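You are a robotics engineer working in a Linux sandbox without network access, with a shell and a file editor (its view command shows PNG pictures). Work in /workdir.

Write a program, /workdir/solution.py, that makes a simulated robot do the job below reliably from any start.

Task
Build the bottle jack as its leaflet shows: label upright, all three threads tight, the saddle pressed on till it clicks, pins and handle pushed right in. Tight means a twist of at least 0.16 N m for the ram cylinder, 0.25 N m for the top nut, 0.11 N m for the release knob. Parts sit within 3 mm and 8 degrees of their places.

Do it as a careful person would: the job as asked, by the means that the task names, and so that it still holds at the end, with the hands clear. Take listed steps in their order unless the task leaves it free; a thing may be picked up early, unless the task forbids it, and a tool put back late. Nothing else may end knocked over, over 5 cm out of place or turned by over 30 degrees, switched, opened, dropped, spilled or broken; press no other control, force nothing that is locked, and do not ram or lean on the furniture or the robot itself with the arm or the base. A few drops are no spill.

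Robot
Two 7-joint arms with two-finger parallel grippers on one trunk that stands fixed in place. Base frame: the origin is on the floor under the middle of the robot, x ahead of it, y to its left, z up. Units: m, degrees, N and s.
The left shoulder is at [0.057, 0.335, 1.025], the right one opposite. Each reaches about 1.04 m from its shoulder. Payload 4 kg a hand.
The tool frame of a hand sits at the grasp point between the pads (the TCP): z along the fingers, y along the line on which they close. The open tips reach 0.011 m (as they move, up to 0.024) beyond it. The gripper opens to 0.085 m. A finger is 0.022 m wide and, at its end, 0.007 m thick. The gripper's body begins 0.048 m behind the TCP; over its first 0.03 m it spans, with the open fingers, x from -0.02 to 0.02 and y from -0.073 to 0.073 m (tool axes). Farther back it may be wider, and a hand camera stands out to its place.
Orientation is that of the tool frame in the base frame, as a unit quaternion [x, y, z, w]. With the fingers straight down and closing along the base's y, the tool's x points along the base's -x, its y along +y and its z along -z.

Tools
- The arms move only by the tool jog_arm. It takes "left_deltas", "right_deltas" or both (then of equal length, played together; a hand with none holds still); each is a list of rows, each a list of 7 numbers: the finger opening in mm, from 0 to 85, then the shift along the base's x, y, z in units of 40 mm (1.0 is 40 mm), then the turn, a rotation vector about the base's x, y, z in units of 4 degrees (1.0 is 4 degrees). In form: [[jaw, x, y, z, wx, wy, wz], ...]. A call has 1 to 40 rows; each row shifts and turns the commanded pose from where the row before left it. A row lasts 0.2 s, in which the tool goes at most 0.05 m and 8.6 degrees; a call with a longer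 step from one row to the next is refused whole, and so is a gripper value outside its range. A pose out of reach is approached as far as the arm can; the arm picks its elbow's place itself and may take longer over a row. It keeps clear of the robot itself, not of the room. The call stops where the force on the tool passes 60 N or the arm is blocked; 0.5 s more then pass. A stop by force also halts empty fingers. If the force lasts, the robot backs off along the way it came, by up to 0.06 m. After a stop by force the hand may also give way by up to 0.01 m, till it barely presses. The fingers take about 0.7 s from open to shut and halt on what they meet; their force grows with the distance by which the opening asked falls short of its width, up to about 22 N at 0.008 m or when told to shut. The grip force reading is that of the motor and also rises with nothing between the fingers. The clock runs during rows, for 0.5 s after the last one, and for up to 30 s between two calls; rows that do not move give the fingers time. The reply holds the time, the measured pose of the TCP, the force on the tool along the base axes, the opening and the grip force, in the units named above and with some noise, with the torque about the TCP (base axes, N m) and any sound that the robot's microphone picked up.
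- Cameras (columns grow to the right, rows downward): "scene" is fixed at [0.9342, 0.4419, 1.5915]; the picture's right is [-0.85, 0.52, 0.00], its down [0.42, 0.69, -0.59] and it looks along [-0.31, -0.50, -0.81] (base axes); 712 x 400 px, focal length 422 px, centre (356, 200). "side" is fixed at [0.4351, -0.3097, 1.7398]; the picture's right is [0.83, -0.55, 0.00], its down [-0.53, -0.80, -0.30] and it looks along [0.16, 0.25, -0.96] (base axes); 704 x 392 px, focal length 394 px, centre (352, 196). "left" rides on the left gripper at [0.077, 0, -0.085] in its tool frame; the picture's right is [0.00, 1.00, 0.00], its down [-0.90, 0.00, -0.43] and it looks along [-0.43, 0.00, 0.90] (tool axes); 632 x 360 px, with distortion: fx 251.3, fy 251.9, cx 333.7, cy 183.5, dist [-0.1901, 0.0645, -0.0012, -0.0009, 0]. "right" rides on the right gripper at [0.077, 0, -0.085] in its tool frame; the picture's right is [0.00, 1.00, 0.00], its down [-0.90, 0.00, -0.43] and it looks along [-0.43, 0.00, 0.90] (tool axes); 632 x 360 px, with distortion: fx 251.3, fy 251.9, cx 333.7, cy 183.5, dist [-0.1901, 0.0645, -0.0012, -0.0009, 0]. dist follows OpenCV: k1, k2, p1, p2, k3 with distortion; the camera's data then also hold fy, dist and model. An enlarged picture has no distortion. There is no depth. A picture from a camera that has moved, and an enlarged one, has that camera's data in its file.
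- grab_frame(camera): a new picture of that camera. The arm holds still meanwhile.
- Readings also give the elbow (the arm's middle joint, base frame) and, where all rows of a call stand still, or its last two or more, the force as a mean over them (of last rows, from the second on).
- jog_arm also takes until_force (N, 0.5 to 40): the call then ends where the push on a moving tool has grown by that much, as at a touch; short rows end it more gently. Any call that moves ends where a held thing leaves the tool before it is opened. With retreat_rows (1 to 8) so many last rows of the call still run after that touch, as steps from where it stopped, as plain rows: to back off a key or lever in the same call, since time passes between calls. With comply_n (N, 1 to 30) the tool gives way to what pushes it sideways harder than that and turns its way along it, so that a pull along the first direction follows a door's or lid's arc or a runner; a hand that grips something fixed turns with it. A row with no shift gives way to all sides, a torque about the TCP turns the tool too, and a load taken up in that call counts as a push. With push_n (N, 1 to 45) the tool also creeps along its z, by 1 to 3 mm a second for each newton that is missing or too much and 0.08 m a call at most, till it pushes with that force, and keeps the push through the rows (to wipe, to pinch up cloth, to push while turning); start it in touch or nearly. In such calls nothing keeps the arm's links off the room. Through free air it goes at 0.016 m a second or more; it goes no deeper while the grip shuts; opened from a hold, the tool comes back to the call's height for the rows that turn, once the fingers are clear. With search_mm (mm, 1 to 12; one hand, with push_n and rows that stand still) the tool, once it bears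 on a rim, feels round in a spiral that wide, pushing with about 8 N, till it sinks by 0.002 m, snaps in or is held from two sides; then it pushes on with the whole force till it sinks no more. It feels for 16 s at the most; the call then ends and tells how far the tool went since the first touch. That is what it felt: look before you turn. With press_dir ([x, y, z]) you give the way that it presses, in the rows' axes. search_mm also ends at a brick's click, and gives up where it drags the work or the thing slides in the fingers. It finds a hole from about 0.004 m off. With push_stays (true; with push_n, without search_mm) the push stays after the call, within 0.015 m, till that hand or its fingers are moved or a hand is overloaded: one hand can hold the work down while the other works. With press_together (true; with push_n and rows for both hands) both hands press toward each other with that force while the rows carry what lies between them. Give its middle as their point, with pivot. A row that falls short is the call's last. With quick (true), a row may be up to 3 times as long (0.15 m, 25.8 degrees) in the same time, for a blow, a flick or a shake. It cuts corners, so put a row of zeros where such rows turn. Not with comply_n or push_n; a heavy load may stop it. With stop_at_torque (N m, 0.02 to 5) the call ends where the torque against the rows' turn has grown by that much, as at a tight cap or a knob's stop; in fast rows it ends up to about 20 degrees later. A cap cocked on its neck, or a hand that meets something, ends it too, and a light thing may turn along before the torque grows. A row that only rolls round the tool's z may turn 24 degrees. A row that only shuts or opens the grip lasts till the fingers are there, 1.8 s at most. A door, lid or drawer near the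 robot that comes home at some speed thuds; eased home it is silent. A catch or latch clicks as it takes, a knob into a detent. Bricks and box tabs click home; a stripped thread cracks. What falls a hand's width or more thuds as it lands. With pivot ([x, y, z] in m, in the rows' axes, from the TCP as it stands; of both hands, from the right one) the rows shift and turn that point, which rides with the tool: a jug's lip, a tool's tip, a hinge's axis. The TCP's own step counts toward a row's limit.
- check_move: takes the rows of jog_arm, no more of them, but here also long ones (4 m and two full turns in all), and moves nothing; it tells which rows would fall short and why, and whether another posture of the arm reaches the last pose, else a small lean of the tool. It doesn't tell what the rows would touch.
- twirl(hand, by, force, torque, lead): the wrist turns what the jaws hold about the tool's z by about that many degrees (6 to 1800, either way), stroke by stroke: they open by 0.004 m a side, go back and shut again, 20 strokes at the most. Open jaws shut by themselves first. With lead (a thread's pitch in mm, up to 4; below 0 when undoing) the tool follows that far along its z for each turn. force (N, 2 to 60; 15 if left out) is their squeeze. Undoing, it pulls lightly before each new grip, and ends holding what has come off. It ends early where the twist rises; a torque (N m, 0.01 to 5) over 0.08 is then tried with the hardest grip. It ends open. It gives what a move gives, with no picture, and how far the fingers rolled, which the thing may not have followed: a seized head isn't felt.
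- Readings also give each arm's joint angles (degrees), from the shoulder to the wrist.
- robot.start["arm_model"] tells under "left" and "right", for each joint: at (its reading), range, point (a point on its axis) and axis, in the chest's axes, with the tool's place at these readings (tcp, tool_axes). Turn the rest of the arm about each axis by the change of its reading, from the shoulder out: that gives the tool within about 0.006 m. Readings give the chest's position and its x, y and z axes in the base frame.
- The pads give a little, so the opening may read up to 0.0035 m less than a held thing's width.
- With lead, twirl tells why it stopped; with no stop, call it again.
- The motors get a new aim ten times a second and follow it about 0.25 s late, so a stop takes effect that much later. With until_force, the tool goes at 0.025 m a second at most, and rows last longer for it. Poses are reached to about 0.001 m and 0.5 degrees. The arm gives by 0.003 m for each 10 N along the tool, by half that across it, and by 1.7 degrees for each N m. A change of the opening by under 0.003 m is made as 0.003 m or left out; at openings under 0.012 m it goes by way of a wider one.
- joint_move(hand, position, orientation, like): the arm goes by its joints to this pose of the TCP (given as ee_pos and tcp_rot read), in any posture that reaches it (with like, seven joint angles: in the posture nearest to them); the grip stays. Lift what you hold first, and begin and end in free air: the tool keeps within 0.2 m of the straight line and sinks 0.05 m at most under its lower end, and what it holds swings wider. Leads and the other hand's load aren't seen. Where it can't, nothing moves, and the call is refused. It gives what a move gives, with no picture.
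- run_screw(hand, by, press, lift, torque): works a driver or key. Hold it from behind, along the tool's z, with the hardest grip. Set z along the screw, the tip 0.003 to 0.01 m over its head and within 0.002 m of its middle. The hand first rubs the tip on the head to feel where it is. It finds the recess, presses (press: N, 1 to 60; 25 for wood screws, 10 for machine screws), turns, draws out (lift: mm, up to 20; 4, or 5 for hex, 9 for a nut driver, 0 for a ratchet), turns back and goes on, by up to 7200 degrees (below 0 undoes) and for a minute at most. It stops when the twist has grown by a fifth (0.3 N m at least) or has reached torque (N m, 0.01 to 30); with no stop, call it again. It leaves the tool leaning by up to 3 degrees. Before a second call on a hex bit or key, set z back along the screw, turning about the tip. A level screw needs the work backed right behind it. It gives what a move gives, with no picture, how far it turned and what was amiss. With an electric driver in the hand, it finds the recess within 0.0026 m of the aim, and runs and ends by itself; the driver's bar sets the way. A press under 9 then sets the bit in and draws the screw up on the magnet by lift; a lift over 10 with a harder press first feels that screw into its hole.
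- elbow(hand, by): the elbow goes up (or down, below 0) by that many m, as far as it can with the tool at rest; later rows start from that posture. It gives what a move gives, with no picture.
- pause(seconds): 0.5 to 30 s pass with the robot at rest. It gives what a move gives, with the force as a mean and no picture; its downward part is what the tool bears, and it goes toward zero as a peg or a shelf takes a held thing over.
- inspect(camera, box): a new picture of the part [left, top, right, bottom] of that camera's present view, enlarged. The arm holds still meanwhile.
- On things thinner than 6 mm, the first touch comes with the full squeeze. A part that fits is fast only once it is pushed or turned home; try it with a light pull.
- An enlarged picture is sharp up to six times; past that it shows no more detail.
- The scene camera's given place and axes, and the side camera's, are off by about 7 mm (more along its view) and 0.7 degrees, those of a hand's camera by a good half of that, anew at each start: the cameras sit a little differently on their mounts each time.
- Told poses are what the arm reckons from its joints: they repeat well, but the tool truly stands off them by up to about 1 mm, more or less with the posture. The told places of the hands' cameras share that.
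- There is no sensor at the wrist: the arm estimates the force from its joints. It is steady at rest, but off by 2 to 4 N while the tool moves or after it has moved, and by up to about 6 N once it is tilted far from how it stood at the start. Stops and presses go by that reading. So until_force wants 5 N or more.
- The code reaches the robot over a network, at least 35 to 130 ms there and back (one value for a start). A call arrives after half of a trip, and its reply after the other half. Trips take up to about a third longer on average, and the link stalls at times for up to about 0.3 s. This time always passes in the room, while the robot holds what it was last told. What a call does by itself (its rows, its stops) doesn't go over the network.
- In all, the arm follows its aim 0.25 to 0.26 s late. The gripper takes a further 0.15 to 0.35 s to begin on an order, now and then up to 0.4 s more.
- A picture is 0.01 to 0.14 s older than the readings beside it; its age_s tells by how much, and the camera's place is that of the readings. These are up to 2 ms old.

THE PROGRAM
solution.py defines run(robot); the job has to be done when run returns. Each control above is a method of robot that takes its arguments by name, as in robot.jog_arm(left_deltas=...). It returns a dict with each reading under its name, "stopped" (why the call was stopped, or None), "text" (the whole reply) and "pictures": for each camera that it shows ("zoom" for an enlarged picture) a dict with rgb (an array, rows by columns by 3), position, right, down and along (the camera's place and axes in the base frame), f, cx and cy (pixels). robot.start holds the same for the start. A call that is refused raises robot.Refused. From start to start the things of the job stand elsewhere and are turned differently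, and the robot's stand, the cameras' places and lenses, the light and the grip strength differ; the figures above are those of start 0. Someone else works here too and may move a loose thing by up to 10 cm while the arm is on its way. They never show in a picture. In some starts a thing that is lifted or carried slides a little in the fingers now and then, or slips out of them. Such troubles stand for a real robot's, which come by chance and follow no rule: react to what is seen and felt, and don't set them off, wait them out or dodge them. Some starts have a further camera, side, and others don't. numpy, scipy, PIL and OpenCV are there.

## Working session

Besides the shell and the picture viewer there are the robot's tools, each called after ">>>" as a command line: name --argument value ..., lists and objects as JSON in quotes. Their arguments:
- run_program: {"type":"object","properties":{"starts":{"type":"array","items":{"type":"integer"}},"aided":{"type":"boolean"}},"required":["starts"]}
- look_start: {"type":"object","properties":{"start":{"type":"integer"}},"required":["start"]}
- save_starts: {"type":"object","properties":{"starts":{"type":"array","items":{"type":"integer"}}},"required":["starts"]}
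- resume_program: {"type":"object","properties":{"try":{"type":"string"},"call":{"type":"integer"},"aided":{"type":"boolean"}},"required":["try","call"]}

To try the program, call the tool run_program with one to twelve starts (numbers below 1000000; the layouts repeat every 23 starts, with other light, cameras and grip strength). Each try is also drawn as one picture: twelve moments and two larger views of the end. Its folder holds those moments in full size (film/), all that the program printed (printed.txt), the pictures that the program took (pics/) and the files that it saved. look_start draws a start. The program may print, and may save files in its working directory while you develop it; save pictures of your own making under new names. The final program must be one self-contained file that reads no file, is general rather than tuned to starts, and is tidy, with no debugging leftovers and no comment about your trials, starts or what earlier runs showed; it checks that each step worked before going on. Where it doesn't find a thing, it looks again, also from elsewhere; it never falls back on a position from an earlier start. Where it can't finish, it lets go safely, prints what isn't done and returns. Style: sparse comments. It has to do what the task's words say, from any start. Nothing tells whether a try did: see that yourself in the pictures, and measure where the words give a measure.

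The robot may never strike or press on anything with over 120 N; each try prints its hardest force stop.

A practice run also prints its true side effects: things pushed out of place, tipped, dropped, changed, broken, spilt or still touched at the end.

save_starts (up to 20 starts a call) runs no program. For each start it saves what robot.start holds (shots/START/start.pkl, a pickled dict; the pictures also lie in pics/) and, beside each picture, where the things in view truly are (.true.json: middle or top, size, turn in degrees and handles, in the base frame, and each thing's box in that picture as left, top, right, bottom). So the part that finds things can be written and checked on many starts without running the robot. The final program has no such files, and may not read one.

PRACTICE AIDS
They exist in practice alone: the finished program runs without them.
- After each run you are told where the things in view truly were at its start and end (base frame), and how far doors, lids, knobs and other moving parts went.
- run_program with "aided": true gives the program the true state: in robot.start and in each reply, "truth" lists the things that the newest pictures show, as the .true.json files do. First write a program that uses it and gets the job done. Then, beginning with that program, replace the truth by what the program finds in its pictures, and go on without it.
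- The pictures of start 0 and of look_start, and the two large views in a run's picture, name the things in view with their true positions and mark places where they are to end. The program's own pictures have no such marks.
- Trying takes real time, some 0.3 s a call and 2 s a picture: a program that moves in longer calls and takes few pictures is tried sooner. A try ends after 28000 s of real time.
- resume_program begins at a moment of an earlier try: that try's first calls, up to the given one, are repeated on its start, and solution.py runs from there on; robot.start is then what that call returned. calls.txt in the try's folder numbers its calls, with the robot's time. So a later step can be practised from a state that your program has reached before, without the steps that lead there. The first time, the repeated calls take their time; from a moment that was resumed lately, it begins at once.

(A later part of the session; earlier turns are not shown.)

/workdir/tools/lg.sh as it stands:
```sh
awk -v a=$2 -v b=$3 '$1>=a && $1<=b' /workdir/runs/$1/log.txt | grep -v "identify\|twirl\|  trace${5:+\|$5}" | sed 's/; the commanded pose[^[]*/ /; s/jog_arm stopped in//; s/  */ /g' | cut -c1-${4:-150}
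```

>>> run_program --starts '[69,70,71,72,73,74,75,76,77,78,80,81]' --aided true

```text
start 69: the program ran to its end; ended at 1943 s after 994 calls; force stops 0; side effects: none; picture: runs/074_start69/film.png
truly, at the start (base frame, m): tank o-ring middle [0.633, 0.124, 0.769], turned -89.0 degrees; oil tank middle [0.703, 0.334, 0.79], turned 72.0 degrees; jack ram middle [0.731, 0.223, 0.82], turned -89.0 degrees; wiper ring middle [0.643, 0.219, 0.769], turned -89.0 degrees; pump plunger middle [0.639, -0.215, 0.786], turned -71.0 degrees; pump lever middle [0.58, -0.02, 0.753], turned 108.0 degrees; clevis pin middle [0.525, -0.258, 0.775], turned -71.0 degrees; clevis pin middle [0.544, -0.313, 0.775], turned -71.0 degrees; jack handle middle [0.645, -0.351, 0.778], turned 19.0 degrees; ram cylinder middle [0.503, 0.049, 0.756], turned -70.0 degrees; top nut middle [0.725, 0.131, 0.771], turned -89.0 degrees; jack saddle middle [0.696, -0.196, 0.758], turned -71.0 degrees; release knob middle [0.859, -0.004, 0.753], turned -24.0 degrees; jack parts board middle [0.624, -0.29, 0.759], turned -71.0 degrees; o-ring carton middle [0.559, 0.426, 0.75], turned -4.0 degrees; paste tin middle [0.659, 0.426, 0.749], turned -90.0 degrees
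truly, at the end (base frame, m): tank o-ring middle [0.673, -0.031, 0.761], turned 176.0 degrees; oil tank middle [0.672, -0.03, 0.813], turned -83.0 degrees; jack ram middle [0.673, -0.031, 0.83], turned -175.0 degrees; wiper ring middle [0.673, -0.031, 0.887], turned 139.0 degrees; pump plunger middle [0.68, -0.115, 0.796], turned -83.0 degrees; pump lever middle [0.681, -0.119, 0.826], turned -83.0 degrees; clevis pin middle [0.678, -0.085, 0.826], turned -84.0 degrees; clevis pin middle [0.681, -0.115, 0.824], turned -83.0 degrees; jack handle middle [0.694, -0.224, 0.819], turned -83.0 degrees; ram cylinder middle [0.673, -0.031, 0.815], turned 155.0 degrees; top nut middle [0.673, -0.031, 0.876], turned 133.0 degrees; jack saddle middle [0.673, -0.031, 0.905], turned 125.0 degrees; release knob middle [0.634, -0.079, 0.771], turned -81.0 degrees
truly, parts that move: seal kit box left front ear turns from 90 (shut) to 0 (open) degrees: -0 at the start, -0 to -0 on the way, -0 at the end; seal kit box left side turns from 90 (shut) to 0 (open) degrees: 0 at the start, 0 to 0 on the way, 0 at the end; seal kit box front wall turns from 90 (shut) to 0 (open) degrees: -0 at the start, -0 to -0 on the way, -0 at the end; seal kit box inner wall turns from 90 (shut) to 0 (open) degrees: -0 at the start, -0 to -0 on the way, -0 at the end
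235 ram cylinder: chaos
455 top nut: chaos
678 lever: chaos
761 post pin: chaos
855 plunger pin: chaos
done 13 calls 993 clock 1942 real 2655

start 70: the program ran to its end; ended at 2248 s after 1208 calls; force stops 0; side effects: none; picture: runs/074_start70/film.png
truly, at the start (base frame, m): tank o-ring middle [0.482, 0.096, 0.769], turned -90.0 degrees; oil tank middle [0.69, -0.12, 0.79], turned -2.0 degrees; jack ram middle [0.582, 0.193, 0.82], turned -90.0 degrees; wiper ring middle [0.494, 0.191, 0.769], turned -90.0 degrees; pump plunger middle [0.629, -0.276, 0.786], turned -83.0 degrees; pump lever middle [0.416, -0.133, 0.753], turned 113.0 degrees; clevis pin middle [0.509, -0.296, 0.775], turned -83.0 degrees; clevis pin middle [0.516, -0.353, 0.775], turned -83.0 degrees; jack handle middle [0.608, -0.411, 0.778], turned 7.0 degrees; ram cylinder middle [0.672, -0.017, 0.756], turned -56.0 degrees; top nut middle [0.558, 0.287, 0.753], turned 10.0 degrees; jack saddle middle [0.688, -0.269, 0.758], turned -83.0 degrees; release knob middle [0.672, -0.192, 0.753], turned -62.0 degrees; jack parts board middle [0.574, 0.141, 0.755], turned -90.0 degrees; paste tin middle [0.559, 0.376, 0.749], turned -90.0 degrees; o-ring carton middle [0.459, 0.376, 0.75], turned -4.0 degrees
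truly, at the end (base frame, m): tank o-ring middle [0.599, -0.056, 0.761], turned 171.0 degrees; oil tank middle [0.598, -0.056, 0.813], turned -87.0 degrees; jack ram middle [0.599, -0.056, 0.83], turned 17.0 degrees; wiper ring middle [0.599, -0.056, 0.887], turned -41.0 degrees; pump plunger middle [0.599, -0.14, 0.796], turned -89.0 degrees; pump lever middle [0.6, -0.145, 0.826], turned -89.0 degrees; clevis pin middle [0.6, -0.11, 0.826], turned -89.0 degrees; clevis pin middle [0.6, -0.14, 0.824], turned -89.0 degrees; jack handle middle [0.601, -0.25, 0.819], turned -89.0 degrees; ram cylinder middle [0.599, -0.056, 0.815], turned 30.0 degrees; top nut middle [0.599, -0.056, 0.876], turned -51.0 degrees; jack saddle middle [0.599, -0.056, 0.905], turned -43.0 degrees; release knob middle [0.556, -0.1, 0.771], turned 165.0 degrees; seal kit box left front ear middle [0.437, 0.537, 0.741], turned to -0.0 degrees (shut 90.0, open 0.0); o-ring carton middle [0.459, 0.376, 0.75], turned -4.0 degrees; seal kit box left side middle [0.437, 0.644, 0.741], turned to 0.0 degrees (shut 90.0, open 0.0)
truly, parts that move: seal kit box left front ear turns from 90 (shut) to 0 (open) degrees: -0 at the start, -0 to -0 on the way, -0 at the end; seal kit box left side turns from 90 (shut) to 0 (open) degrees: 0 at the start, 0 to 0 on the way, 0 at the end; seal kit box inner wall turns from 90 (shut) to 0 (open) degrees: -0 at the start, -0 to -0 on the way, -0 at the end; seal kit box right front ear turns from 90 (shut) to 0 (open) degrees: -0 at the start, -0 to -0 on the way, -0 at the end; seal kit box right side turns from 90 (shut) to 0 (open) degrees: 0 at the start, 0 to 0 on the way, 0 at the end
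236 ram cylinder: the ram cylinder is not where it was seen
298 ram cylinder: chaos
570 wiper ring: chaos
667 saddle: chaos
771 plunger: chaos
947 lever: chaos
done 13 calls 1165 clock 2248 real 3076

start 71: the program ran to its end; ended at 2450 s after 1305 calls; force stops 0; side effects: none; picture: runs/074_start71/film.png
truly, at the start (base frame, m): tank o-ring middle [0.417, 0.22, 0.769], turned -90.0 degrees; oil tank middle [0.597, 0.308, 0.808], turned -90.0 degrees; jack ram middle [0.516, 0.317, 0.82], turned -90.0 degrees; wiper ring middle [0.429, 0.315, 0.769], turned -90.0 degrees; pump plunger middle [0.538, -0.188, 0.786], turned -80.0 degrees; pump lever middle [0.377, -0.037, 0.753], turned 77.0 degrees; clevis pin middle [0.419, -0.213, 0.775], turned -80.0 degrees; clevis pin middle [0.429, -0.27, 0.775], turned -80.0 degrees; jack handle middle [0.523, -0.323, 0.778], turned 10.0 degrees; ram cylinder middle [0.465, 0.106, 0.756], turned 10.0 degrees; top nut middle [0.457, -0.068, 0.753], turned 98.0 degrees; jack saddle middle [0.699, -0.195, 0.75], turned -156.0 degrees; release knob middle [0.714, -0.123, 0.753], turned -145.0 degrees; jack parts board middle [0.509, 0.265, 0.755], turned -90.0 degrees; jack parts board middle [0.512, -0.26, 0.759], turned -80.0 degrees; o-ring carton middle [0.459, 0.476, 0.75], turned -4.0 degrees
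truly, at the end (base frame, m): tank o-ring middle [0.599, 0.044, 0.761], turned 98.0 degrees; oil tank middle [0.599, 0.044, 0.813], turned -91.0 degrees; jack ram middle [0.599, 0.044, 0.83], turned 78.0 degrees; wiper ring middle [0.599, 0.044, 0.887], turned -151.0 degrees; pump plunger middle [0.6, -0.04, 0.796], turned 91.0 degrees; pump lever middle [0.6, -0.045, 0.826], turned -89.0 degrees; clevis pin middle [0.6, -0.01, 0.826], turned -89.0 degrees; clevis pin middle [0.6, -0.04, 0.824], turned -89.0 degrees; jack handle middle [0.602, -0.15, 0.819], turned -89.0 degrees; ram cylinder middle [0.599, 0.044, 0.815], turned 46.0 degrees; top nut middle [0.599, 0.044, 0.876], turned 140.0 degrees; jack saddle middle [0.599, 0.044, 0.905], turned -125.0 degrees; release knob middle [0.556, 0.0, 0.771], turned -128.0 degrees; o-ring carton middle [0.459, 0.476, 0.75], turned -4.0 degrees; seal kit box left front ear middle [0.437, 0.637, 0.741], turned to -0.0 degrees (shut 90.0, open 0.0); jack parts board middle [0.512, -0.26, 0.759], turned -80.0 degrees
truly, parts that move: seal kit box left front ear turns from 90 (shut) to 0 (open) degrees: -0 at the start, -0 to -0 on the way, -0 at the end
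96 release knob: chaos
486 ram: chaos
617 wiper ring: chaos
698 saddle: the saddle is no longer in the fingers
809 plunger: chaos
941 plunger: the plunger is no longer in the fingers
1106 post pin: chaos
done 13 calls 1300 clock 2450 real 2966

start 72: the program ran to its end; ended at 2370 s after 1213 calls; force stops 0; side effects: none; picture: runs/074_start72/film.png
truly, at the start (base frame, m): tank o-ring middle [0.512, 0.177, 0.769], turned -86.0 degrees; oil tank middle [0.625, 0.386, 0.79], turned -123.0 degrees; jack ram middle [0.605, 0.281, 0.82], turned -86.0 degrees; wiper ring middle [0.518, 0.273, 0.769], turned -86.0 degrees; pump plunger middle [0.615, -0.169, 0.786], turned -104.0 degrees; pump lever middle [0.705, 0.038, 0.753], turned -56.0 degrees; clevis pin middle [0.496, -0.143, 0.775], turned -104.0 degrees; clevis pin middle [0.482, -0.2, 0.775], turned -104.0 degrees; jack handle middle [0.547, -0.286, 0.778], turned -14.0 degrees; ram cylinder middle [0.437, 0.054, 0.756], turned -136.0 degrees; top nut middle [0.604, 0.188, 0.771], turned -86.0 degrees; jack saddle middle [0.71, -0.056, 0.75], turned 171.0 degrees; release knob middle [0.426, -0.056, 0.753], turned 135.0 degrees; jack parts board middle [0.601, 0.228, 0.755], turned -86.0 degrees; jack base middle [0.589, 0.01, 0.788], turned -90.0 degrees; jack parts board middle [0.563, -0.224, 0.759], turned -104.0 degrees
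truly, at the end (base frame, m): tank o-ring middle [0.6, 0.045, 0.761], turned 156.0 degrees; oil tank middle [0.6, 0.045, 0.813], turned -90.0 degrees; jack ram middle [0.6, 0.044, 0.83], turned -76.0 degrees; wiper ring middle [0.6, 0.045, 0.887], turned -109.0 degrees; pump plunger middle [0.602, -0.04, 0.796], turned 93.0 degrees; pump lever middle [0.603, -0.044, 0.826], turned -87.0 degrees; clevis pin middle [0.601, -0.01, 0.826], turned 93.0 degrees; clevis pin middle [0.603, -0.04, 0.824], turned -87.0 degrees; jack handle middle [0.608, -0.15, 0.819], turned -87.0 degrees; ram cylinder middle [0.6, 0.044, 0.815], turned 138.0 degrees; top nut middle [0.6, 0.044, 0.876], turned 74.0 degrees; jack saddle middle [0.6, 0.044, 0.905], turned -123.0 degrees; release knob middle [0.558, -0.001, 0.771], turned -69.0 degrees; o-ring carton middle [0.459, 0.476, 0.75], turned -4.0 degrees; seal kit box left front ear middle [0.437, 0.637, 0.741], turned to -0.0 degrees (shut 90.0, open 0.0)
truly, parts that move: seal kit box left front ear turns from 90 (shut) to 0 (open) degrees: -0 at the start, -0 to -0 on the way, -0 at the end; seal kit box inner wall turns from 90 (shut) to 0 (open) degrees: -0 at the start, -0 to -0 on the way, -0 at the end
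228 ram cylinder: chaos
288 ram cylinder: the ram cylinder is no longer in the fingers
521 top nut: chaos
615 wiper ring: chaos
666 wiper ring: the wiper ring is no longer in the fingers
754 saddle: the saddle is no longer in the fingers
898 plunger: chaos
1021 post pin: chaos
done 13 calls 1213 clock 2370 real 2880

start 73: the program ran to its end; ended at 2244 s after 1244 calls; force stops 0; side effects: none; picture: runs/074_start73/film.png
truly, at the start (base frame, m): tank o-ring middle [0.453, 0.137, 0.769], turned -78.0 degrees; oil tank middle [0.712, 0.039, 0.79], turned 175.0 degrees; jack ram middle [0.53, 0.253, 0.82], turned -78.0 degrees; wiper ring middle [0.444, 0.232, 0.769], turned -78.0 degrees; pump plunger middle [0.646, -0.254, 0.786], turned -96.0 degrees; pump lever middle [0.581, -0.282, 0.771], turned -96.0 degrees; clevis pin middle [0.524, -0.246, 0.775], turned -96.0 degrees; clevis pin middle [0.519, -0.304, 0.775], turned -96.0 degrees; jack handle middle [0.595, -0.38, 0.778], turned -6.0 degrees; ram cylinder middle [0.404, -0.051, 0.756], turned -177.0 degrees; top nut middle [0.4, 0.038, 0.753], turned -19.0 degrees; jack saddle middle [0.705, -0.261, 0.758], turned -96.0 degrees; release knob middle [0.685, -0.128, 0.753], turned 163.0 degrees; jack parts board middle [0.601, -0.316, 0.759], turned -96.0 degrees; jack parts board middle [0.533, 0.2, 0.755], turned -78.0 degrees; jack base middle [0.589, -0.04, 0.788], turned -90.0 degrees
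truly, at the end (base frame, m): tank o-ring middle [0.599, -0.006, 0.761], turned -151.0 degrees; oil tank middle [0.598, -0.006, 0.813], turned -94.0 degrees; jack ram middle [0.599, -0.006, 0.83], turned 16.0 degrees; wiper ring middle [0.599, -0.006, 0.887], turned 166.0 degrees; pump plunger middle [0.599, -0.09, 0.796], turned -89.0 degrees; pump lever middle [0.6, -0.094, 0.826], turned -89.0 degrees; clevis pin middle [0.599, -0.06, 0.826], turned -89.0 degrees; clevis pin middle [0.6, -0.09, 0.824], turned -89.0 degrees; jack handle middle [0.602, -0.2, 0.819], turned -89.0 degrees; ram cylinder middle [0.599, -0.006, 0.815], turned 147.0 degrees; top nut middle [0.599, -0.006, 0.876], turned 127.0 degrees; jack saddle middle [0.599, -0.006, 0.905], turned 22.0 degrees; release knob middle [0.556, -0.05, 0.771], turned 163.0 degrees; o-ring carton middle [0.459, 0.426, 0.75], turned -4.0 degrees; seal kit box left front ear middle [0.437, 0.587, 0.741], turned to -0.0 degrees (shut 90.0, open 0.0)
truly, parts that move: seal kit box left front ear turns from 90 (shut) to 0 (open) degrees: -0 at the start, -0 to -0 on the way, -0 at the end; seal kit box inner wall turns from 90 (shut) to 0 (open) degrees: -0 at the start, -0 to -0 on the way, -0 at the end; seal kit box front wall turns from 90 (shut) to 0 (open) degrees: -0 at the start, -0 to -0 on the way, -0 at the end; seal kit box wall top turns from 90 (shut) to 0 (open) degrees: -0 at the start, -0 to -0 on the way, -0 at the end
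163 O-ring: chaos
300 oil tank: the oil tank is not where it was seen
443 top nut: the top nut is no longer in the fingers
575 saddle: chaos
702 lever: chaos
1100 handle: chaos
done 13 calls 1244 clock 2244 real 3586

start 74: the program ran to its end; ended at 1138 s after 629 calls; force stops 0; side effects: bj tank on the floor; picture: runs/074_start74/film.png
truly, at the start (base frame, m): tank o-ring middle [0.546, 0.048, 0.769], turned -80.0 degrees; oil tank middle [0.708, 0.285, 0.79], turned 152.0 degrees; jack ram middle [0.628, 0.161, 0.82], turned -80.0 degrees; wiper ring middle [0.542, 0.144, 0.769], turned -80.0 degrees; pump plunger middle [0.677, -0.296, 0.786], turned -83.0 degrees; pump lever middle [0.619, -0.338, 0.771], turned -83.0 degrees; clevis pin middle [0.557, -0.316, 0.775], turned -83.0 degrees; clevis pin middle [0.564, -0.373, 0.775], turned -83.0 degrees; jack handle middle [0.655, -0.431, 0.778], turned 7.0 degrees; ram cylinder middle [0.565, 0.265, 0.756], turned 164.0 degrees; top nut middle [0.636, 0.069, 0.771], turned -80.0 degrees; jack saddle middle [0.79, -0.141, 0.75], turned 49.0 degrees; release knob middle [0.539, -0.143, 0.753], turned -26.0 degrees; jack parts board middle [0.629, 0.108, 0.755], turned -80.0 degrees; o-ring carton middle [0.559, 0.376, 0.75], turned -4.0 degrees; paste tin middle [0.659, 0.376, 0.749], turned -90.0 degrees
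truly, at the end (base frame, m): tank o-ring middle [0.686, -0.065, 0.764], turned 174.0 degrees; oil tank middle [0.926, 0.118, 0.028], turned 38.0 degrees; jack ram middle [0.628, 0.161, 0.82], turned -80.0 degrees; wiper ring middle [0.542, 0.144, 0.769], turned -80.0 degrees; pump plunger middle [0.677, -0.296, 0.786], turned -83.0 degrees; pump lever middle [0.619, -0.338, 0.771], turned -83.0 degrees; clevis pin middle [0.557, -0.316, 0.775], turned -83.0 degrees; clevis pin middle [0.564, -0.373, 0.775], turned -83.0 degrees; jack handle middle [0.655, -0.431, 0.778], turned 7.0 degrees; ram cylinder middle [0.686, -0.064, 0.815], turned 140.0 degrees; top nut middle [0.636, 0.069, 0.771], turned -80.0 degrees; jack saddle middle [0.79, -0.141, 0.75], turned 49.0 degrees; release knob middle [0.645, -0.11, 0.771], turned -139.0 degrees
truly, parts that move: seal kit box left front ear turns from 90 (shut) to 0 (open) degrees: -0 at the start, -0 to -0 on the way, -0 at the end; seal kit box inner wall turns from 90 (shut) to 0 (open) degrees: -0 at the start, -0 to -0 on the way, -0 at the end
102 release knob: the release knob is not where it was seen
163 release knob: chaos
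441 oil tank: chaos
614 Stopped because the oil tank is nowhere to be seen. Not done: oil tank, ram, top nut, wiper ring, saddle, plunger, lever, post pin, plunger pin, handle
done 3 calls 628 clock 1138 real 1278

start 75: the program ran to its end; ended at 2164 s after 1068 calls; force stops 0; side effects: none; picture: runs/074_start75/film.png
truly, at the start (base frame, m): tank o-ring middle [0.541, 0.2, 0.769], turned -100.0 degrees; oil tank middle [0.854, 0.278, 0.79], turned -95.0 degrees; jack ram middle [0.657, 0.277, 0.82], turned -100.0 degrees; wiper ring middle [0.57, 0.291, 0.769], turned -100.0 degrees; pump plunger middle [0.702, -0.12, 0.786], turned -91.0 degrees; pump lever middle [0.639, -0.154, 0.771], turned -91.0 degrees; clevis pin middle [0.58, -0.123, 0.775], turned -91.0 degrees; clevis pin middle [0.579, -0.181, 0.775], turned -91.0 degrees; jack handle middle [0.662, -0.25, 0.778], turned -1.0 degrees; ram cylinder middle [0.577, 0.006, 0.756], turned 58.0 degrees; top nut middle [0.478, -0.049, 0.753], turned -98.0 degrees; jack saddle middle [0.808, -0.019, 0.75], turned -83.0 degrees; release knob middle [0.761, -0.183, 0.76], turned -91.0 degrees; jack parts board middle [0.663, -0.186, 0.759], turned -91.0 degrees; jack parts board middle [0.64, 0.227, 0.755], turned -100.0 degrees; jack base middle [0.689, 0.01, 0.788], turned -90.0 degrees
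truly, at the end (base frame, m): tank o-ring middle [0.692, 0.071, 0.761], turned -90.0 degrees; oil tank middle [0.691, 0.071, 0.813], turned -90.0 degrees; jack ram middle [0.692, 0.071, 0.83], turned -33.0 degrees; wiper ring middle [0.692, 0.071, 0.887], turned -137.0 degrees; pump plunger middle [0.69, -0.014, 0.796], turned -89.0 degrees; pump lever middle [0.691, -0.018, 0.826], turned -90.0 degrees; clevis pin middle [0.691, 0.017, 0.826], turned -90.0 degrees; clevis pin middle [0.691, -0.014, 0.824], turned -90.0 degrees; jack handle middle [0.691, -0.124, 0.821], turned -90.0 degrees; ram cylinder middle [0.692, 0.071, 0.815], turned 0.0 degrees; top nut middle [0.692, 0.071, 0.876], turned -47.0 degrees; jack saddle middle [0.692, 0.071, 0.905], turned -27.0 degrees; release knob middle [0.648, 0.027, 0.771], turned -110.0 degrees
truly, parts that move: seal kit box left front ear turns from 90 (shut) to 0 (open) degrees: -0 at the start, -0 to -0 on the way, -0 at the end; seal kit box inner wall turns from 90 (shut) to 0 (open) degrees: -0 at the start, -0 to -0 on the way, -0 at the end
104 release knob: chaos
261 O-ring: chaos
358 ram cylinder: chaos
516 oil tank: chaos
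757 saddle: chaos
done 13 calls 1068 clock 2164 real 2394

start 76: the program ran to its end; ended at 767 s after 476 calls; force stops 0; side effects: bj cylinder is still touched; picture: runs/074_start76/film.png
truly, at the start (base frame, m): tank o-ring middle [0.592, 0.184, 0.769], turned -118.0 degrees; oil tank middle [0.791, 0.176, 0.808], turned -118.0 degrees; jack ram middle [0.726, 0.222, 0.82], turned -118.0 degrees; wiper ring middle [0.647, 0.262, 0.769], turned -118.0 degrees; pump plunger middle [0.718, -0.27, 0.786], turned -81.0 degrees; pump lever middle [0.662, -0.314, 0.771], turned -81.0 degrees; clevis pin middle [0.598, -0.293, 0.775], turned -81.0 degrees; clevis pin middle [0.607, -0.35, 0.775], turned -81.0 degrees; jack handle middle [0.701, -0.405, 0.778], turned 9.0 degrees; ram cylinder middle [0.581, -0.12, 0.756], turned -129.0 degrees; top nut middle [0.581, -0.042, 0.753], turned -103.0 degrees; jack saddle middle [0.777, -0.26, 0.758], turned -81.0 degrees; release knob middle [0.787, -0.322, 0.76], turned -81.0 degrees; jack parts board middle [0.69, -0.341, 0.759], turned -81.0 degrees; o-ring carton middle [0.559, 0.376, 0.75], turned -4.0 degrees; jack parts board middle [0.694, 0.18, 0.755], turned -118.0 degrees
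truly, at the end (base frame, m): tank o-ring middle [0.698, -0.084, 0.761], turned 150.0 degrees; oil tank middle [0.791, 0.176, 0.808], turned -118.0 degrees; jack ram middle [0.726, 0.222, 0.82], turned -118.0 degrees; wiper ring middle [0.647, 0.262, 0.769], turned -118.0 degrees; pump plunger middle [0.718, -0.27, 0.786], turned -81.0 degrees; pump lever middle [0.662, -0.314, 0.771], turned -81.0 degrees; clevis pin middle [0.598, -0.293, 0.775], turned -81.0 degrees; clevis pin middle [0.607, -0.35, 0.775], turned -81.0 degrees; jack handle middle [0.701, -0.405, 0.778], turned 9.0 degrees; ram cylinder middle [0.121, -0.13, 0.104], turned 76.0 degrees; top nut middle [0.579, -0.039, 0.753], turned -102.0 degrees; jack saddle middle [0.777, -0.26, 0.758], turned -81.0 degrees; release knob middle [0.656, -0.129, 0.771], turned -101.0 degrees
truly, parts that move: seal kit box left front ear turns from 90 (shut) to 0 (open) degrees: -0 at the start, -0 to -0 on the way, -0 at the end; seal kit box inner wall turns from 90 (shut) to 0 (open) degrees: -0 at the start, -0 to -0 on the way, -0 at the end
187 O-ring: chaos
293 ram cylinder: chaos
462 Stopped because the ram cylinder is nowhere to be seen. Not done: ram cylinder, oil tank, ram, top nut, wiper ring, saddle, plunger, lever, post pin, plunger pin, handle
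done 2 calls 476 clock 767 real 1017

start 77: the program ran to its end; ended at 2000 s after 989 calls; force stops 0; side effects: none; picture: runs/074_start77/film.png
truly, at the start (base frame, m): tank o-ring middle [0.465, 0.191, 0.769], turned -96.0 degrees; oil tank middle [0.696, -0.006, 0.79], turned -179.0 degrees; jack ram middle [0.575, 0.276, 0.82], turned -96.0 degrees; wiper ring middle [0.487, 0.284, 0.769], turned -96.0 degrees; pump plunger middle [0.6, -0.177, 0.786], turned -88.0 degrees; pump lever middle [0.407, -0.05, 0.753], turned -65.0 degrees; clevis pin middle [0.479, -0.185, 0.775], turned -88.0 degrees; clevis pin middle [0.481, -0.243, 0.775], turned -88.0 degrees; jack handle middle [0.566, -0.309, 0.778], turned 2.0 degrees; ram cylinder middle [0.647, 0.382, 0.756], turned -12.0 degrees; top nut middle [0.557, 0.185, 0.771], turned -96.0 degrees; jack saddle middle [0.623, -0.107, 0.75], turned -88.0 degrees; release knob middle [0.68, -0.077, 0.753], turned -46.0 degrees; jack parts board middle [0.561, 0.225, 0.755], turned -96.0 degrees; o-ring carton middle [0.459, 0.476, 0.75], turned -4.0 degrees; jack base middle [0.589, 0.01, 0.788], turned -90.0 degrees
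truly, at the end (base frame, m): tank o-ring middle [0.598, 0.044, 0.761], turned 95.0 degrees; oil tank middle [0.599, 0.043, 0.813], turned -92.0 degrees; jack ram middle [0.599, 0.044, 0.83], turned 46.0 degrees; wiper ring middle [0.599, 0.044, 0.887], turned -160.0 degrees; pump plunger middle [0.599, -0.04, 0.796], turned -90.0 degrees; pump lever middle [0.599, -0.045, 0.826], turned -89.0 degrees; clevis pin middle [0.599, -0.01, 0.826], turned -90.0 degrees; clevis pin middle [0.599, -0.04, 0.824], turned -89.0 degrees; jack handle middle [0.6, -0.151, 0.819], turned -90.0 degrees; ram cylinder middle [0.599, 0.044, 0.815], turned 94.0 degrees; top nut middle [0.599, 0.044, 0.876], turned 109.0 degrees; jack saddle middle [0.599, 0.044, 0.905], turned 41.0 degrees; release knob middle [0.556, 0.0, 0.771], turned -119.0 degrees; o-ring carton middle [0.459, 0.476, 0.75], turned -4.0 degrees; seal kit box left front ear middle [0.437, 0.637, 0.741], turned to -0.0 degrees (shut 90.0, open 0.0)
truly, parts that move: seal kit box left front ear turns from 90 (shut) to 0 (open) degrees: -0 at the start, -0 to -0 on the way, -0 at the end; seal kit box inner wall turns from 90 (shut) to 0 (open) degrees: -0 at the start, -0 to -0 on the way, -0 at the end
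179 O-ring: chaos
450 top nut: chaos
545 wiper ring: chaos
642 saddle: chaos
771 plunger: chaos
done 13 calls 989 clock 2000 real 2292

start 78: the program ran to its end; ended at 2343 s after 1236 calls; force stops 0; side effects: none; picture: runs/074_start78/film.png
truly, at the start (base frame, m): tank o-ring middle [0.568, 0.179, 0.769], turned -83.0 degrees; oil tank middle [0.8, -0.076, 0.79], turned -170.0 degrees; jack ram middle [0.655, 0.288, 0.82], turned -83.0 degrees; wiper ring middle [0.568, 0.275, 0.769], turned -83.0 degrees; pump plunger middle [0.692, -0.244, 0.786], turned -83.0 degrees; pump lever middle [0.51, -0.097, 0.753], turned -106.0 degrees; clevis pin middle [0.572, -0.263, 0.775], turned -83.0 degrees; clevis pin middle [0.578, -0.32, 0.775], turned -83.0 degrees; jack handle middle [0.67, -0.379, 0.778], turned 7.0 degrees; ram cylinder middle [0.532, 0.083, 0.756], turned 18.0 degrees; top nut middle [0.659, 0.196, 0.771], turned -83.0 degrees; jack saddle middle [0.78, -0.148, 0.75], turned 180.0 degrees; release knob middle [0.581, -0.045, 0.753], turned -81.0 degrees; o-ring carton middle [0.559, 0.426, 0.75], turned -4.0 degrees; jack parts board middle [0.654, 0.236, 0.755], turned -83.0 degrees; jack base middle [0.689, -0.04, 0.788], turned -90.0 degrees
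truly, at the end (base frame, m): tank o-ring middle [0.665, -0.019, 0.761], turned 65.0 degrees; oil tank middle [0.665, -0.018, 0.813], turned -85.0 degrees; jack ram middle [0.665, -0.018, 0.83], turned -172.0 degrees; wiper ring middle [0.665, -0.018, 0.887], turned 55.0 degrees; pump plunger middle [0.675, -0.102, 0.796], turned -84.0 degrees; pump lever middle [0.675, -0.106, 0.826], turned -83.0 degrees; clevis pin middle [0.672, -0.072, 0.826], turned 96.0 degrees; clevis pin middle [0.675, -0.102, 0.824], turned -83.0 degrees; jack handle middle [0.688, -0.211, 0.82], turned -83.0 degrees; ram cylinder middle [0.665, -0.018, 0.815], turned -174.0 degrees; top nut middle [0.665, -0.018, 0.876], turned -173.0 degrees; jack saddle middle [0.666, -0.018, 0.905], turned 109.0 degrees; release knob middle [0.627, -0.067, 0.771], turned 135.0 degrees
truly, parts that move: seal kit box left front ear turns from 90 (shut) to 0 (open) degrees: -0 at the start, -0 to -0 on the way, -0 at the end
193 O-ring: chaos
538 wiper ring: chaos
604 wiper ring: the wiper ring is no longer in the fingers
639 wiper ring: the fingers did not close on the wiper ring
747 saddle: chaos
905 post pin: the post pin is no longer in the fingers
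1001 plunger pin: chaos
1114 handle: chaos
done 13 calls 1236 clock 2343 real 2637

start 80: the program ran to its end; ended at 2191 s after 1099 calls; force stops 0; side effects: none; picture: runs/074_start80/film.png
truly, at the start (base frame, m): tank o-ring middle [0.487, 0.054, 0.769], turned -93.0 degrees; oil tank middle [0.657, 0.282, 0.79], turned -170.0 degrees; jack ram middle [0.592, 0.146, 0.82], turned -93.0 degrees; wiper ring middle [0.505, 0.148, 0.769], turned -93.0 degrees; pump plunger middle [0.611, -0.296, 0.786], turned -85.0 degrees; pump lever middle [0.553, -0.336, 0.771], turned -85.0 degrees; clevis pin middle [0.491, -0.311, 0.775], turned -85.0 degrees; clevis pin middle [0.496, -0.369, 0.775], turned -85.0 degrees; jack handle middle [0.586, -0.429, 0.778], turned 5.0 degrees; ram cylinder middle [0.762, -0.132, 0.756], turned 113.0 degrees; top nut middle [0.478, -0.072, 0.753], turned -84.0 degrees; jack saddle middle [0.671, -0.29, 0.758], turned -85.0 degrees; release knob middle [0.438, -0.184, 0.753], turned 152.0 degrees; jack parts board middle [0.58, -0.365, 0.759], turned -85.0 degrees; jack base middle [0.639, -0.09, 0.788], turned -90.0 degrees; jack parts board middle [0.582, 0.094, 0.755], turned -93.0 degrees
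truly, at the end (base frame, m): tank o-ring middle [0.649, -0.055, 0.761], turned 156.0 degrees; oil tank middle [0.648, -0.056, 0.813], turned -89.0 degrees; jack ram middle [0.649, -0.055, 0.83], turned 60.0 degrees; wiper ring middle [0.65, -0.055, 0.887], turned -98.0 degrees; pump plunger middle [0.649, -0.14, 0.796], turned -88.0 degrees; pump lever middle [0.65, -0.144, 0.826], turned -88.0 degrees; clevis pin middle [0.649, -0.11, 0.826], turned -89.0 degrees; clevis pin middle [0.65, -0.14, 0.824], turned -88.0 degrees; jack handle middle [0.653, -0.25, 0.818], turned -88.0 degrees; ram cylinder middle [0.649, -0.056, 0.815], turned 75.0 degrees; top nut middle [0.649, -0.056, 0.876], turned -110.0 degrees; jack saddle middle [0.649, -0.055, 0.905], turned 135.0 degrees; release knob middle [0.606, -0.1, 0.771], turned 69.0 degrees; seal kit box left front ear middle [0.487, 0.537, 0.741], turned to -0.0 degrees (shut 90.0, open 0.0); o-ring carton middle [0.509, 0.376, 0.75], turned -4.0 degrees
truly, parts that move: seal kit box left front ear turns from 90 (shut) to 0 (open) degrees: -0 at the start, -0 to -0 on the way, -0 at the end; seal kit box left side turns from 90 (shut) to 0 (open) degrees: 0 at the start, 0 to 0 on the way, 0 at the end; seal kit box right front ear turns from 90 (shut) to 0 (open) degrees: -0 at the start, -0 to -0 on the way, -0 at the end; seal kit box inner wall turns from 90 (shut) to 0 (open) degrees: -0 at the start, -0 to -0 on the way, -0 at the end
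82 release knob: chaos
353 oil tank: chaos
542 wiper ring: chaos
683 plunger: chaos
763 lever: the lever is not where it was seen
826 lever: chaos
done 13 calls 1099 clock 2191 real 3220

start 81: the program ran to its end; ended at 2157 s after 1096 calls; force stops 0; side effects: none; picture: runs/074_start81/film.png
truly, at the start (base frame, m): tank o-ring middle [0.592, 0.126, 0.769], turned -93.0 degrees; oil tank middle [0.739, 0.338, 0.79], turned 142.0 degrees; jack ram middle [0.697, 0.218, 0.82], turned -93.0 degrees; wiper ring middle [0.609, 0.22, 0.769], turned -93.0 degrees; pump plunger middle [0.729, -0.221, 0.786], turned -84.0 degrees; pump lever middle [0.559, -0.043, 0.753], turned 136.0 degrees; clevis pin middle [0.609, -0.237, 0.775], turned -84.0 degrees; clevis pin middle [0.615, -0.295, 0.775], turned -84.0 degrees; jack handle middle [0.705, -0.354, 0.778], turned 6.0 degrees; ram cylinder middle [0.776, 0.114, 0.805], turned -93.0 degrees; top nut middle [0.81, -0.008, 0.753], turned 68.0 degrees; jack saddle middle [0.852, -0.148, 0.75], turned -2.0 degrees; release knob middle [0.581, -0.117, 0.753], turned 13.0 degrees; jack parts board middle [0.698, -0.29, 0.759], turned -84.0 degrees; jack base middle [0.689, -0.04, 0.788], turned -90.0 degrees; o-ring carton middle [0.559, 0.426, 0.75], turned -4.0 degrees
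truly, at the end (base frame, m): tank o-ring middle [0.669, -0.027, 0.761], turned 76.0 degrees; oil tank middle [0.67, -0.028, 0.813], turned -83.0 degrees; jack ram middle [0.67, -0.027, 0.83], turned -128.0 degrees; wiper ring middle [0.669, -0.027, 0.887], turned -110.0 degrees; pump plunger middle [0.679, -0.111, 0.796], turned -82.0 degrees; pump lever middle [0.68, -0.115, 0.826], turned -82.0 degrees; clevis pin middle [0.676, -0.081, 0.826], turned 97.0 degrees; clevis pin middle [0.68, -0.111, 0.824], turned -82.0 degrees; jack handle middle [0.694, -0.22, 0.819], turned -82.0 degrees; ram cylinder middle [0.67, -0.027, 0.815], turned -98.0 degrees; top nut middle [0.67, -0.027, 0.876], turned 15.0 degrees; jack saddle middle [0.67, -0.027, 0.905], turned 109.0 degrees; release knob middle [0.632, -0.076, 0.771], turned -8.0 degrees
truly, parts that move: seal kit box left front ear turns from 90 (shut) to 0 (open) degrees: -0 at the start, -0 to -0 on the way, -0 at the end; seal kit box inner wall turns from 90 (shut) to 0 (open) degrees: -0 at the start, -0 to -0 on the way, -0 at the end
182 O-ring: chaos
443 top nut: the top nut is not where it was seen
504 top nut: the top nut is not where it was seen
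555 top nut: chaos
744 plunger: chaos
836 lever: chaos
939 post pin: chaos
done 13 calls 1096 clock 2157 real 2778
```

```bash
cd /workdir && ls runs | tail -14 && sh tools/lg.sh 074_start74 425 470 | head -60; sh tools/lg.sh 074_start76 270 320 | head -60
```

```text
073_start4
073_start8
074_start69
074_start70
074_start71
074_start72
074_start73
074_start74
074_start75
074_start76
074_start77
074_start78
074_start80
074_start81
 430 902 spot oil tank s0.7/0.7x1 moved [ 0.3 -2.3 -0. ] e[ 0.6 -0.3 -0. ] y152 t0
 432 907 squeeze [(0.0, 55.1, 44.7)] F [ 0.2 -1.8 4. ] off [ 0.2 -0. 0.3]
 441 923 CHAOS oil tank [517.7 7.3 855.2]
 441 923 !! oil tank: chaos
 442 925 joint_move ['heard: thud'] []
 469 940 survey 32s missing ['oil tank']
 274 530 bear 25 [1.6] 5 [0.0 0.2 -1.9][-3 -2 19] [-0.3 0.3 -0.7][1 0 -1]
 276 533 press O-ring 25 6.2
 277 533 base s0.68/0.68x1 moved [-0.2 -0.1 -0. ] yaw 1.1 e[-0.2 0.3 -0. ] y-89 t0
 278 533 height O-ring 0.0 e[ 0. -0.6 0.6] y150 t0
 278 533 INSTALL ram cylinder
 278 533 PLAN ram cylinder to goal right tilt 45/45 w31.8 cost 2.1 0s
 285 545 spot ram cylinder s0.67/0.67x1 moved [0.2 0.4 0.4] e[ 0.2 -0.7 0.3] y-129 t90
 287 550 squeeze [(0.0, 31.5, 30.3)] F [ 1.5 0.9 -0.9] off [-0. -0. 0.2]
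 293 559 CHAOS ram cylinder [ 621.4 -121.5 833.9]
 293 559 !! ram cylinder: chaos
 294 562 joint_move ['heard: thud'] []
```

```bash
cd /workdir && cat src/50_plan.py
```

```text
# ---------------------------------------------------------------- planning

BACK = 40
HOVER = 12
Stance = namedtuple("Stance", "cost arm hold tool look postures")


def gaps(points, poses, solids, reach):
    """For each pose of the tool, how much room these points have to spare."""
    world = points[:, :3] @ poses[:, :3, :3].transpose(0, 2, 1) + poses[:, None, :3, 3]
    return (clearance(world, solids, reach + points[:, 3].max()) - points[:, 3]).min(1)


class Site:
    """A pose T at which to take hold of a part or let go of it, over a top at level, with the way out for the part.
    The target of a site on the jack is the point that the hand's camera has to see past the part."""

    def __init__(self, part, T, out, level, solids, toll=0.0, target=None, grips=None, sweep=0, lean=EYE):
        self.part, self.T, self.out, self.level, self.solids, self.toll = part, T @ lean, out, level, solids, toll
        self.target, self.grips, self.sweep, self.lean = target, grips or part.grips, sweep, lean
        self.estimates, self.stances = {}, {}

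    def estimate(self, arm):
        """The cost of each hold at each spin, going by tilt, reach, balance and the top alone."""
        if arm not in self.estimates:
            grips, linkage = self.grips, arm.linkage
            tools = self.T @ grips.tools
            tilt = np.degrees(np.arccos(np.clip(-tools[..., 2, 2], -1, 1)))
            wrist = linkage.wrist(tools)
            reach = np.max([np.linalg.norm(wrist + way, axis=-1) for way in (0, self.out, -BACK * MM * tools[..., :3, 2])], 0)
            lever = ((grips.spots - self.part.middle) @ self.T[:3, :3].T * np.cross(tools[..., :3, 1], Z)).sum(-1)
            lever = np.abs(lever) / (self.part.overhang * MM) * self.out.any()
            cost = grips.costs + (tilt / 55) ** 2 + (np.maximum(reach - 0.68, 0) / 0.035) ** 3 + lever ** 2
            cost += (np.maximum(-arm.side * wrist[..., 1] - 0.35, 0) / 0.15) ** 2
            ok = (tilt < 76) & (lever < 1.5)
            if self.target is not None:
                ok &= grips.fit_for_jack
                cost += 2 * np.maximum(tools[..., :3, 0] @ self.T[:3, 2], 0)
            elif self.out[2] and not self.part.soft:
                slant = np.abs(tools[..., 2, 1])
                ok &= slant < 0.6
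                cost += 4 * slant + MAKESHIFT * (slant > 0.27)
            ok &= (reach < linkage.FARTHEST) & (np.linalg.norm(wrist, axis=-1) > linkage.NEAREST)
            corners, up = grips.corners[np.nonzero(ok)[1]], tools[ok][:, None, 2]
            ok[ok] = ((corners[..., :3] * up[..., :3]).sum(-1) + up[..., 3] - corners[..., 3]).min(1, initial=9) > self.level
            self.estimates[arm] = np.where(ok, cost, np.inf).astype(np.float32)
        return self.estimates[arm]

    def stance(self, arm, index):
        """The best way for that arm to take that hold here, with all obstacles and its joints' limits weighed."""
        if (arm, index) not in self.stances:
            costs, best = self.estimate(arm)[:, index], Stance(np.inf, *[None] * 5)
            for spin in np.argsort(costs):
                if costs[spin] + 0.3 >= best.cost:
                    break
                found = self.weigh(arm, self.grips.holds[index], self.T @ self.grips.tools[spin, index], costs[spin])
                best = found if found and found.cost < best.cost else best
            self.stances[arm, index] = best
        return self.stances[arm, index]

    def weigh(self, arm, hold, tool, cost):
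        near = [tool @ turn(Z, a) for a in np.linspace(0, self.sweep, 1 + abs(self.sweep) // 15)]
        near += [tool @ mm(z=-d) for d in (BACK / 2, BACK)]
        points = hand_points(round(hold.width + hold.gap), False)
        spare = gaps(points, np.array(near), self.solids, 6 * MM).min()
        shut = gaps(hand_points(round(hold.width), False), tool[None], self.solids, 6 * MM)[0]
        if spare < 0 or self.out.any() and shut < (-0.9 if self.part.soft else 0.5) * MM:
            return None
        look = self.lookout(hold, tool)
        away = [shift(self.out / 2) @ tool, shift(self.out) @ tool, look] if self.out.any() else []
        if away and gaps(hand_points(round(hold.width), True), np.array(away), self.solids, MM).min() < 0:
            return None
        postures, strain = arm.linkage.postures(np.array([near[-1], *near[:-2], *away]))
        if len(postures):
            bones = arm.linkage.bones(arm.linkage.forward(postures.reshape(-1, 7))[1]).reshape(len(postures), -1, 3)
            apart_from = clearance(bones, arm.partner.bulk(arm.partner.home), 0.12) - 0.025
            free = np.min([clearance(bones, self.solids, 0.1), bones[..., 2] - TABLE, apart_from], (0, 2)) > 0.075
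            postures, strain = postures[free], strain[free]
        if not len(postures) or arm.linkage.reach(look) > arm.linkage.FARTHEST:
            return None
        high = points[apply(tool, points[:, :3])[:, 2] > self.level + 9 * MM]
        crowding = max(1 - gaps(high, tool[None], self.solids, 6 * MM)[0] / (6 * MM), 0)
        return Stance(cost + crowding + strain.min() / 2, arm, hold, tool, look, postures[strain < strain.min() + 0.7])

    def lookout(self, hold, tool):
        """Where the hand waits with the part: at the end of the way out, or beside it so that the target shows."""
        hover = shift(self.out) @ tool
        if self.target is None:
            return hover
        axis = self.T[:3, 2]
        aside = unit(np.cross(axis, np.cross(axis, tool[:3, 0])))
        screens = [s.moved(hover) for s in gripper(round(hold.width))[0]] + self.part.shape.placed(shift(self.out) @ self.T)
        offsets = np.r_[np.outer((0, 12, 24, 36), aside), np.outer((26, -26), np.cross(axis, aside))] * MM
        seen = ~hidden(self.target - offsets - aside * 3 * MM, pos(hover @ MOUNT), screens)
        hulls = apply(shift(self.out) @ self.T, self.part.shape.hull) + offsets[:, None]
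        free = clearance(hulls, self.solids, 5 * MM).min(1) > 4 * MM
        return shift(offsets[(seen & free).argmax()]) @ hover

    def best(self, arms):
        """The best stance here over all holds."""
        choices = sorted((cost, k, index) for k, arm in enumerate(arms) for index, cost in enumerate(self.estimate(arm).min(0)))
        best = Stance(np.inf, *[None] * 5)
        for cost, k, index in choices:
            if cost + 0.3 >= best.cost:
                break
            best = min(best, self.stance(arms[k], index), key=lambda stance: stance.cost)
        return best


Move = namedtuple("Move", "total start end pick place")


def first_move(starts, stops, goals, arms):
    """The first move of the cheapest chain of up to three that takes a part from a start over stops to a goal."""
    sites = starts + stops + goals
    costs = np.array([[site.estimate(arm).min(0) + 0.5 for arm in arms] for site in sites])
    shape, costs = costs.shape[1:], costs.reshape(len(sites), -1)
    tolls, known = np.array([site.toll for site in sites]), set()
    for _ in range(2500):
        at, legs, ends = np.where(np.arange(len(sites)) < len(starts), tolls, np.inf), [], []
        for _ in range(3 if stops else 1):
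            taken = at[:, None] + costs
            given = taken.min(0) + costs
            at = given.min(1) + tolls
            legs.append((taken.argmin(0), given.argmin(1)))
            ends.append(at[-len(goals):].copy())
            at[:len(starts)] = at[-len(goals):] = np.inf
        last, goal = np.unravel_index(np.argmin(ends), np.shape(ends))
        if ends[last][goal] == np.inf:
            return None
        site, chain = len(sites) - len(goals) + goal, []
        for came, holds in legs[last::-1]:
            chain += [(site, holds[site]), (came[holds[site]], holds[site])]
            site = chain[-1][0]

        def stance(site, hold):
            k, index = np.unravel_index(hold, shape)
            return sites[site].stance(arms[k], index)
        fresh = [link for link in [chain[0], *chain[:0:-1]] if link not in known]
        if not fresh:
            return Move(ends[last][goal], sites[chain[-1][0]], sites[chain[-2][0]], stance(*chain[-1]), stance(*chain[-2]))
        known.add(fresh[0])
        costs[fresh[0]] = stance(*fresh[0]).cost
    return None


def prods(part, way, level, solids):
    """Ways to set the closed fingertips down just behind a part so that they can push it that way."""
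    F = frame(np.r_[part.centre[:2], level + 2.5 * MM], np.cross(Z, way), Z)
    points, hull = hand_points(0, True), apply(inv(F) @ part.T, part.shape.hull)
    rear = hull[abs(hull[:, 1]) < 15 * MM, 0].min()
    leans = [turn(axis, tilt) @ turn(Z, spin) @ turn(Y, 180) @ mm(z=-tip_reach(0))
             for axis, tilt in [(X, 0), *product(circle(1, 0, 8), (18, 36))] for spin in range(0, 360, 90)]
    lanes = np.tile((0, 5, -5, 10, -10), len(leans))
    tools = np.array([F @ shift(rear, lane * MM, -apply(T, points[:, :3])[:, 2].min()) @ T
                      for T, lane in zip(np.repeat(leans, 5, 0), lanes)])
    backs = np.array([shift(-unit(way) * back * MM) for back in range(32, -9, -4)])
    room = np.array([gaps(points[points[:, 2] > 8 * MM], back @ tools, part.solids, 4 * MM) for back in backs])
    tools = backs[(room < 2 * MM).argmax(0) - 1] @ tools
    checks = [(tools, solids + part.solids), (tools @ mm(z=-20), part.solids), (shift(way) @ tools, solids)]
    good = np.flatnonzero((room.min(0) < -3 * MM) & (room[0] > 2 * MM))
    for poses, others in checks:
        good = good[gaps(points, poses[good], others, MM) > 0] if len(good) else good
    return [Hold(inv(part.T) @ tools[k], 0, 0, part.middle, abs(lanes[k]) / 8) for k in good]


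def shoves(part, bench):
    """Yields sites from which to push the part along its top, those that leave it the most room first."""
    solids, level, hull = bench.obstacles(part), bench.level(part.centre), apply(part.T, part.shape.hull[::2])
    ways = np.linspace(0, circle(72 * MM, 0, 48), 19, axis=1)
    room = clearance(hull + ways[:, :, None], [s for s in solids if s.high[2] > level + 4 * MM], 0.03).min(2)
    free = (np.minimum.accumulate(room, 1) > min(room[0, 0], 0) - MM) & (bench.inland(part.centre + ways) > 0.06)
    worth = room + np.linalg.norm(ways, axis=2) / 20 - np.maximum(part.centre[0] + ways[..., 0] - 0.62, 0) / 4
    for k in sorted(product(range(len(ways)), (9, 18)), key=lambda k: -worth[k]):
        holds = prods(part, ways[k], level, solids) if free[k] else []
        if holds:
            yield Site(part, part.T, ways[k], level, solids, grips=Grips(holds, (0,)))


def lowered(arm, path, clear, rng):
    """Eases the middle of a path of postures down and aside, so that the load stays low and well over the table."""
    def burden(path):
        qs = np.concatenate([np.linspace(a, b, 6) for a, b in zip(path, path[1:])])
        load = (arm.linkage.forward(qs)[0] @ arm.held @ shift(arm.load.shape.centre))[:, :3, 3]
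        steps = np.linalg.norm(np.diff(load, axis=0), axis=1) + np.abs(np.diff(qs, axis=0)).max(1) * 2 * MM
        middles = (load[1:] + load[:-1]) / 2
        return steps @ (middles[:, 2] - TABLE + np.maximum(0.55 - middles[:, 0], 0) / 2)

    path = [path[0], *(q for a, b in zip(path, path[1:]) for q in np.linspace(a, b, int(np.abs(b - a).max() / 45) + 2)[1:])]
    for k in rng.integers(1, len(path) - 1, 150) if len(path) > 2 else ():
        middle = path[k] + rng.choice((0, 0.3)) * (path[k + rng.choice((-1, 1))] - path[k])
        piece = [path[k - 1], arm.linkage.raised(middle, rng.normal((0, 0, -0.012), 0.02)), path[k + 1]]
        if burden(piece) < burden(path[k - 1:k + 2]) and clear(piece):
            path[k] = piece[1]
    return path


def find_route(arm, targets, solids):
    """Postures that take the arm, and what it holds, to one of the target postures clear of everything."""
    linkage, points = arm.linkage, hand_points(round(arm.opening), True)
    if arm.load:
        points = np.r_[points, np.c_[apply(arm.held, arm.load.shape.hull[::3]), 0 * arm.load.shape.hull[::3, 0]]]
    solids = solids + [block(-700, 700, -900, 900, -100, 0, shift(0.9, 0, TABLE))]
    targets = sorted(targets, key=lambda q: np.abs(q - arm.q).max() + np.abs(q - arm.q).sum() / 3)

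    start = linkage.bones(linkage.forward(arm.q)[1])
    berth, nearest = min(0.06, clearance(start, solids, 0.1).min() - 3 * MM), min(0.12, start[0, -1, 0] - 3 * MM)

    def passes(a, b, ends, spare, ramp):
        tools, joints, _ = linkage.forward(np.linspace(a, b, int(np.abs(b - a).max() / 2.5) + 2))
        gone = np.abs(tools[:, None] - ends)[..., :3, :].max(2) @ (0.04, 0.04, 0.04, 1)
        need = np.minimum((spare + ramp * gone).min(1), 25 * MM)
        bones = linkage.bones(joints)
        return ((linkage.reach(tools[1:]) < 0.733).all() and (bones[:, -1, 0] > nearest).all()
                and clearance(bones, solids, 0.1).min() > berth and (gaps(points, tools, solids, 25 * MM) >= need).all())

    def lifted(q, rise, back):
        tool = linkage.forward(q)[0][0]
        inward = -unit(linkage.wrist(tool) * (1, 1, 0)) * (linkage.reach(tool) > 0.62)
        return linkage.raised(q, rise * unit(Z + inward / 3 - back * tool[:3, 2]))

    rng = np.random.default_rng(0)
    rises = [(0, 0), (0.06, 0), (0, 0.06), (0.06, 0.06), (0.12, 0.06), (0.06, 0.12), (0.14, 0.14), (0.22, 0.22)]
    for k, (first, second) in enumerate(rises + list(rng.uniform(0.03, 0.25, (60, 2)))):
        for q, back in product(targets[:2], (0, 4)):
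            ends = linkage.forward([arm.q, q])[0]
            spare = gaps(points, ends, solids, 25 * MM)
            spare = np.minimum(spare * 0.6, (spare[0], 25 * MM)) - MM
            vias = [lifted(end, rise, back) for end, rise in ((arm.q, first), (q, second)) if rise]
            if k >= len(rises):
                vias.insert(1, lifted(np.mean(vias, axis=0) + rng.normal(0, 12, 7), 0.1, 0))

            def clear(path, ramp=0.4):
                return all(passes(a, b, ends, spare, ramp) for a, b in zip(path, path[1:]))
            if clear([arm.q, *vias, q], 3 / (15 + k)):
                return lowered(arm, [arm.q, *vias, q], clear, rng)[1:] if arm.load else [*vias, q]
    return None
```

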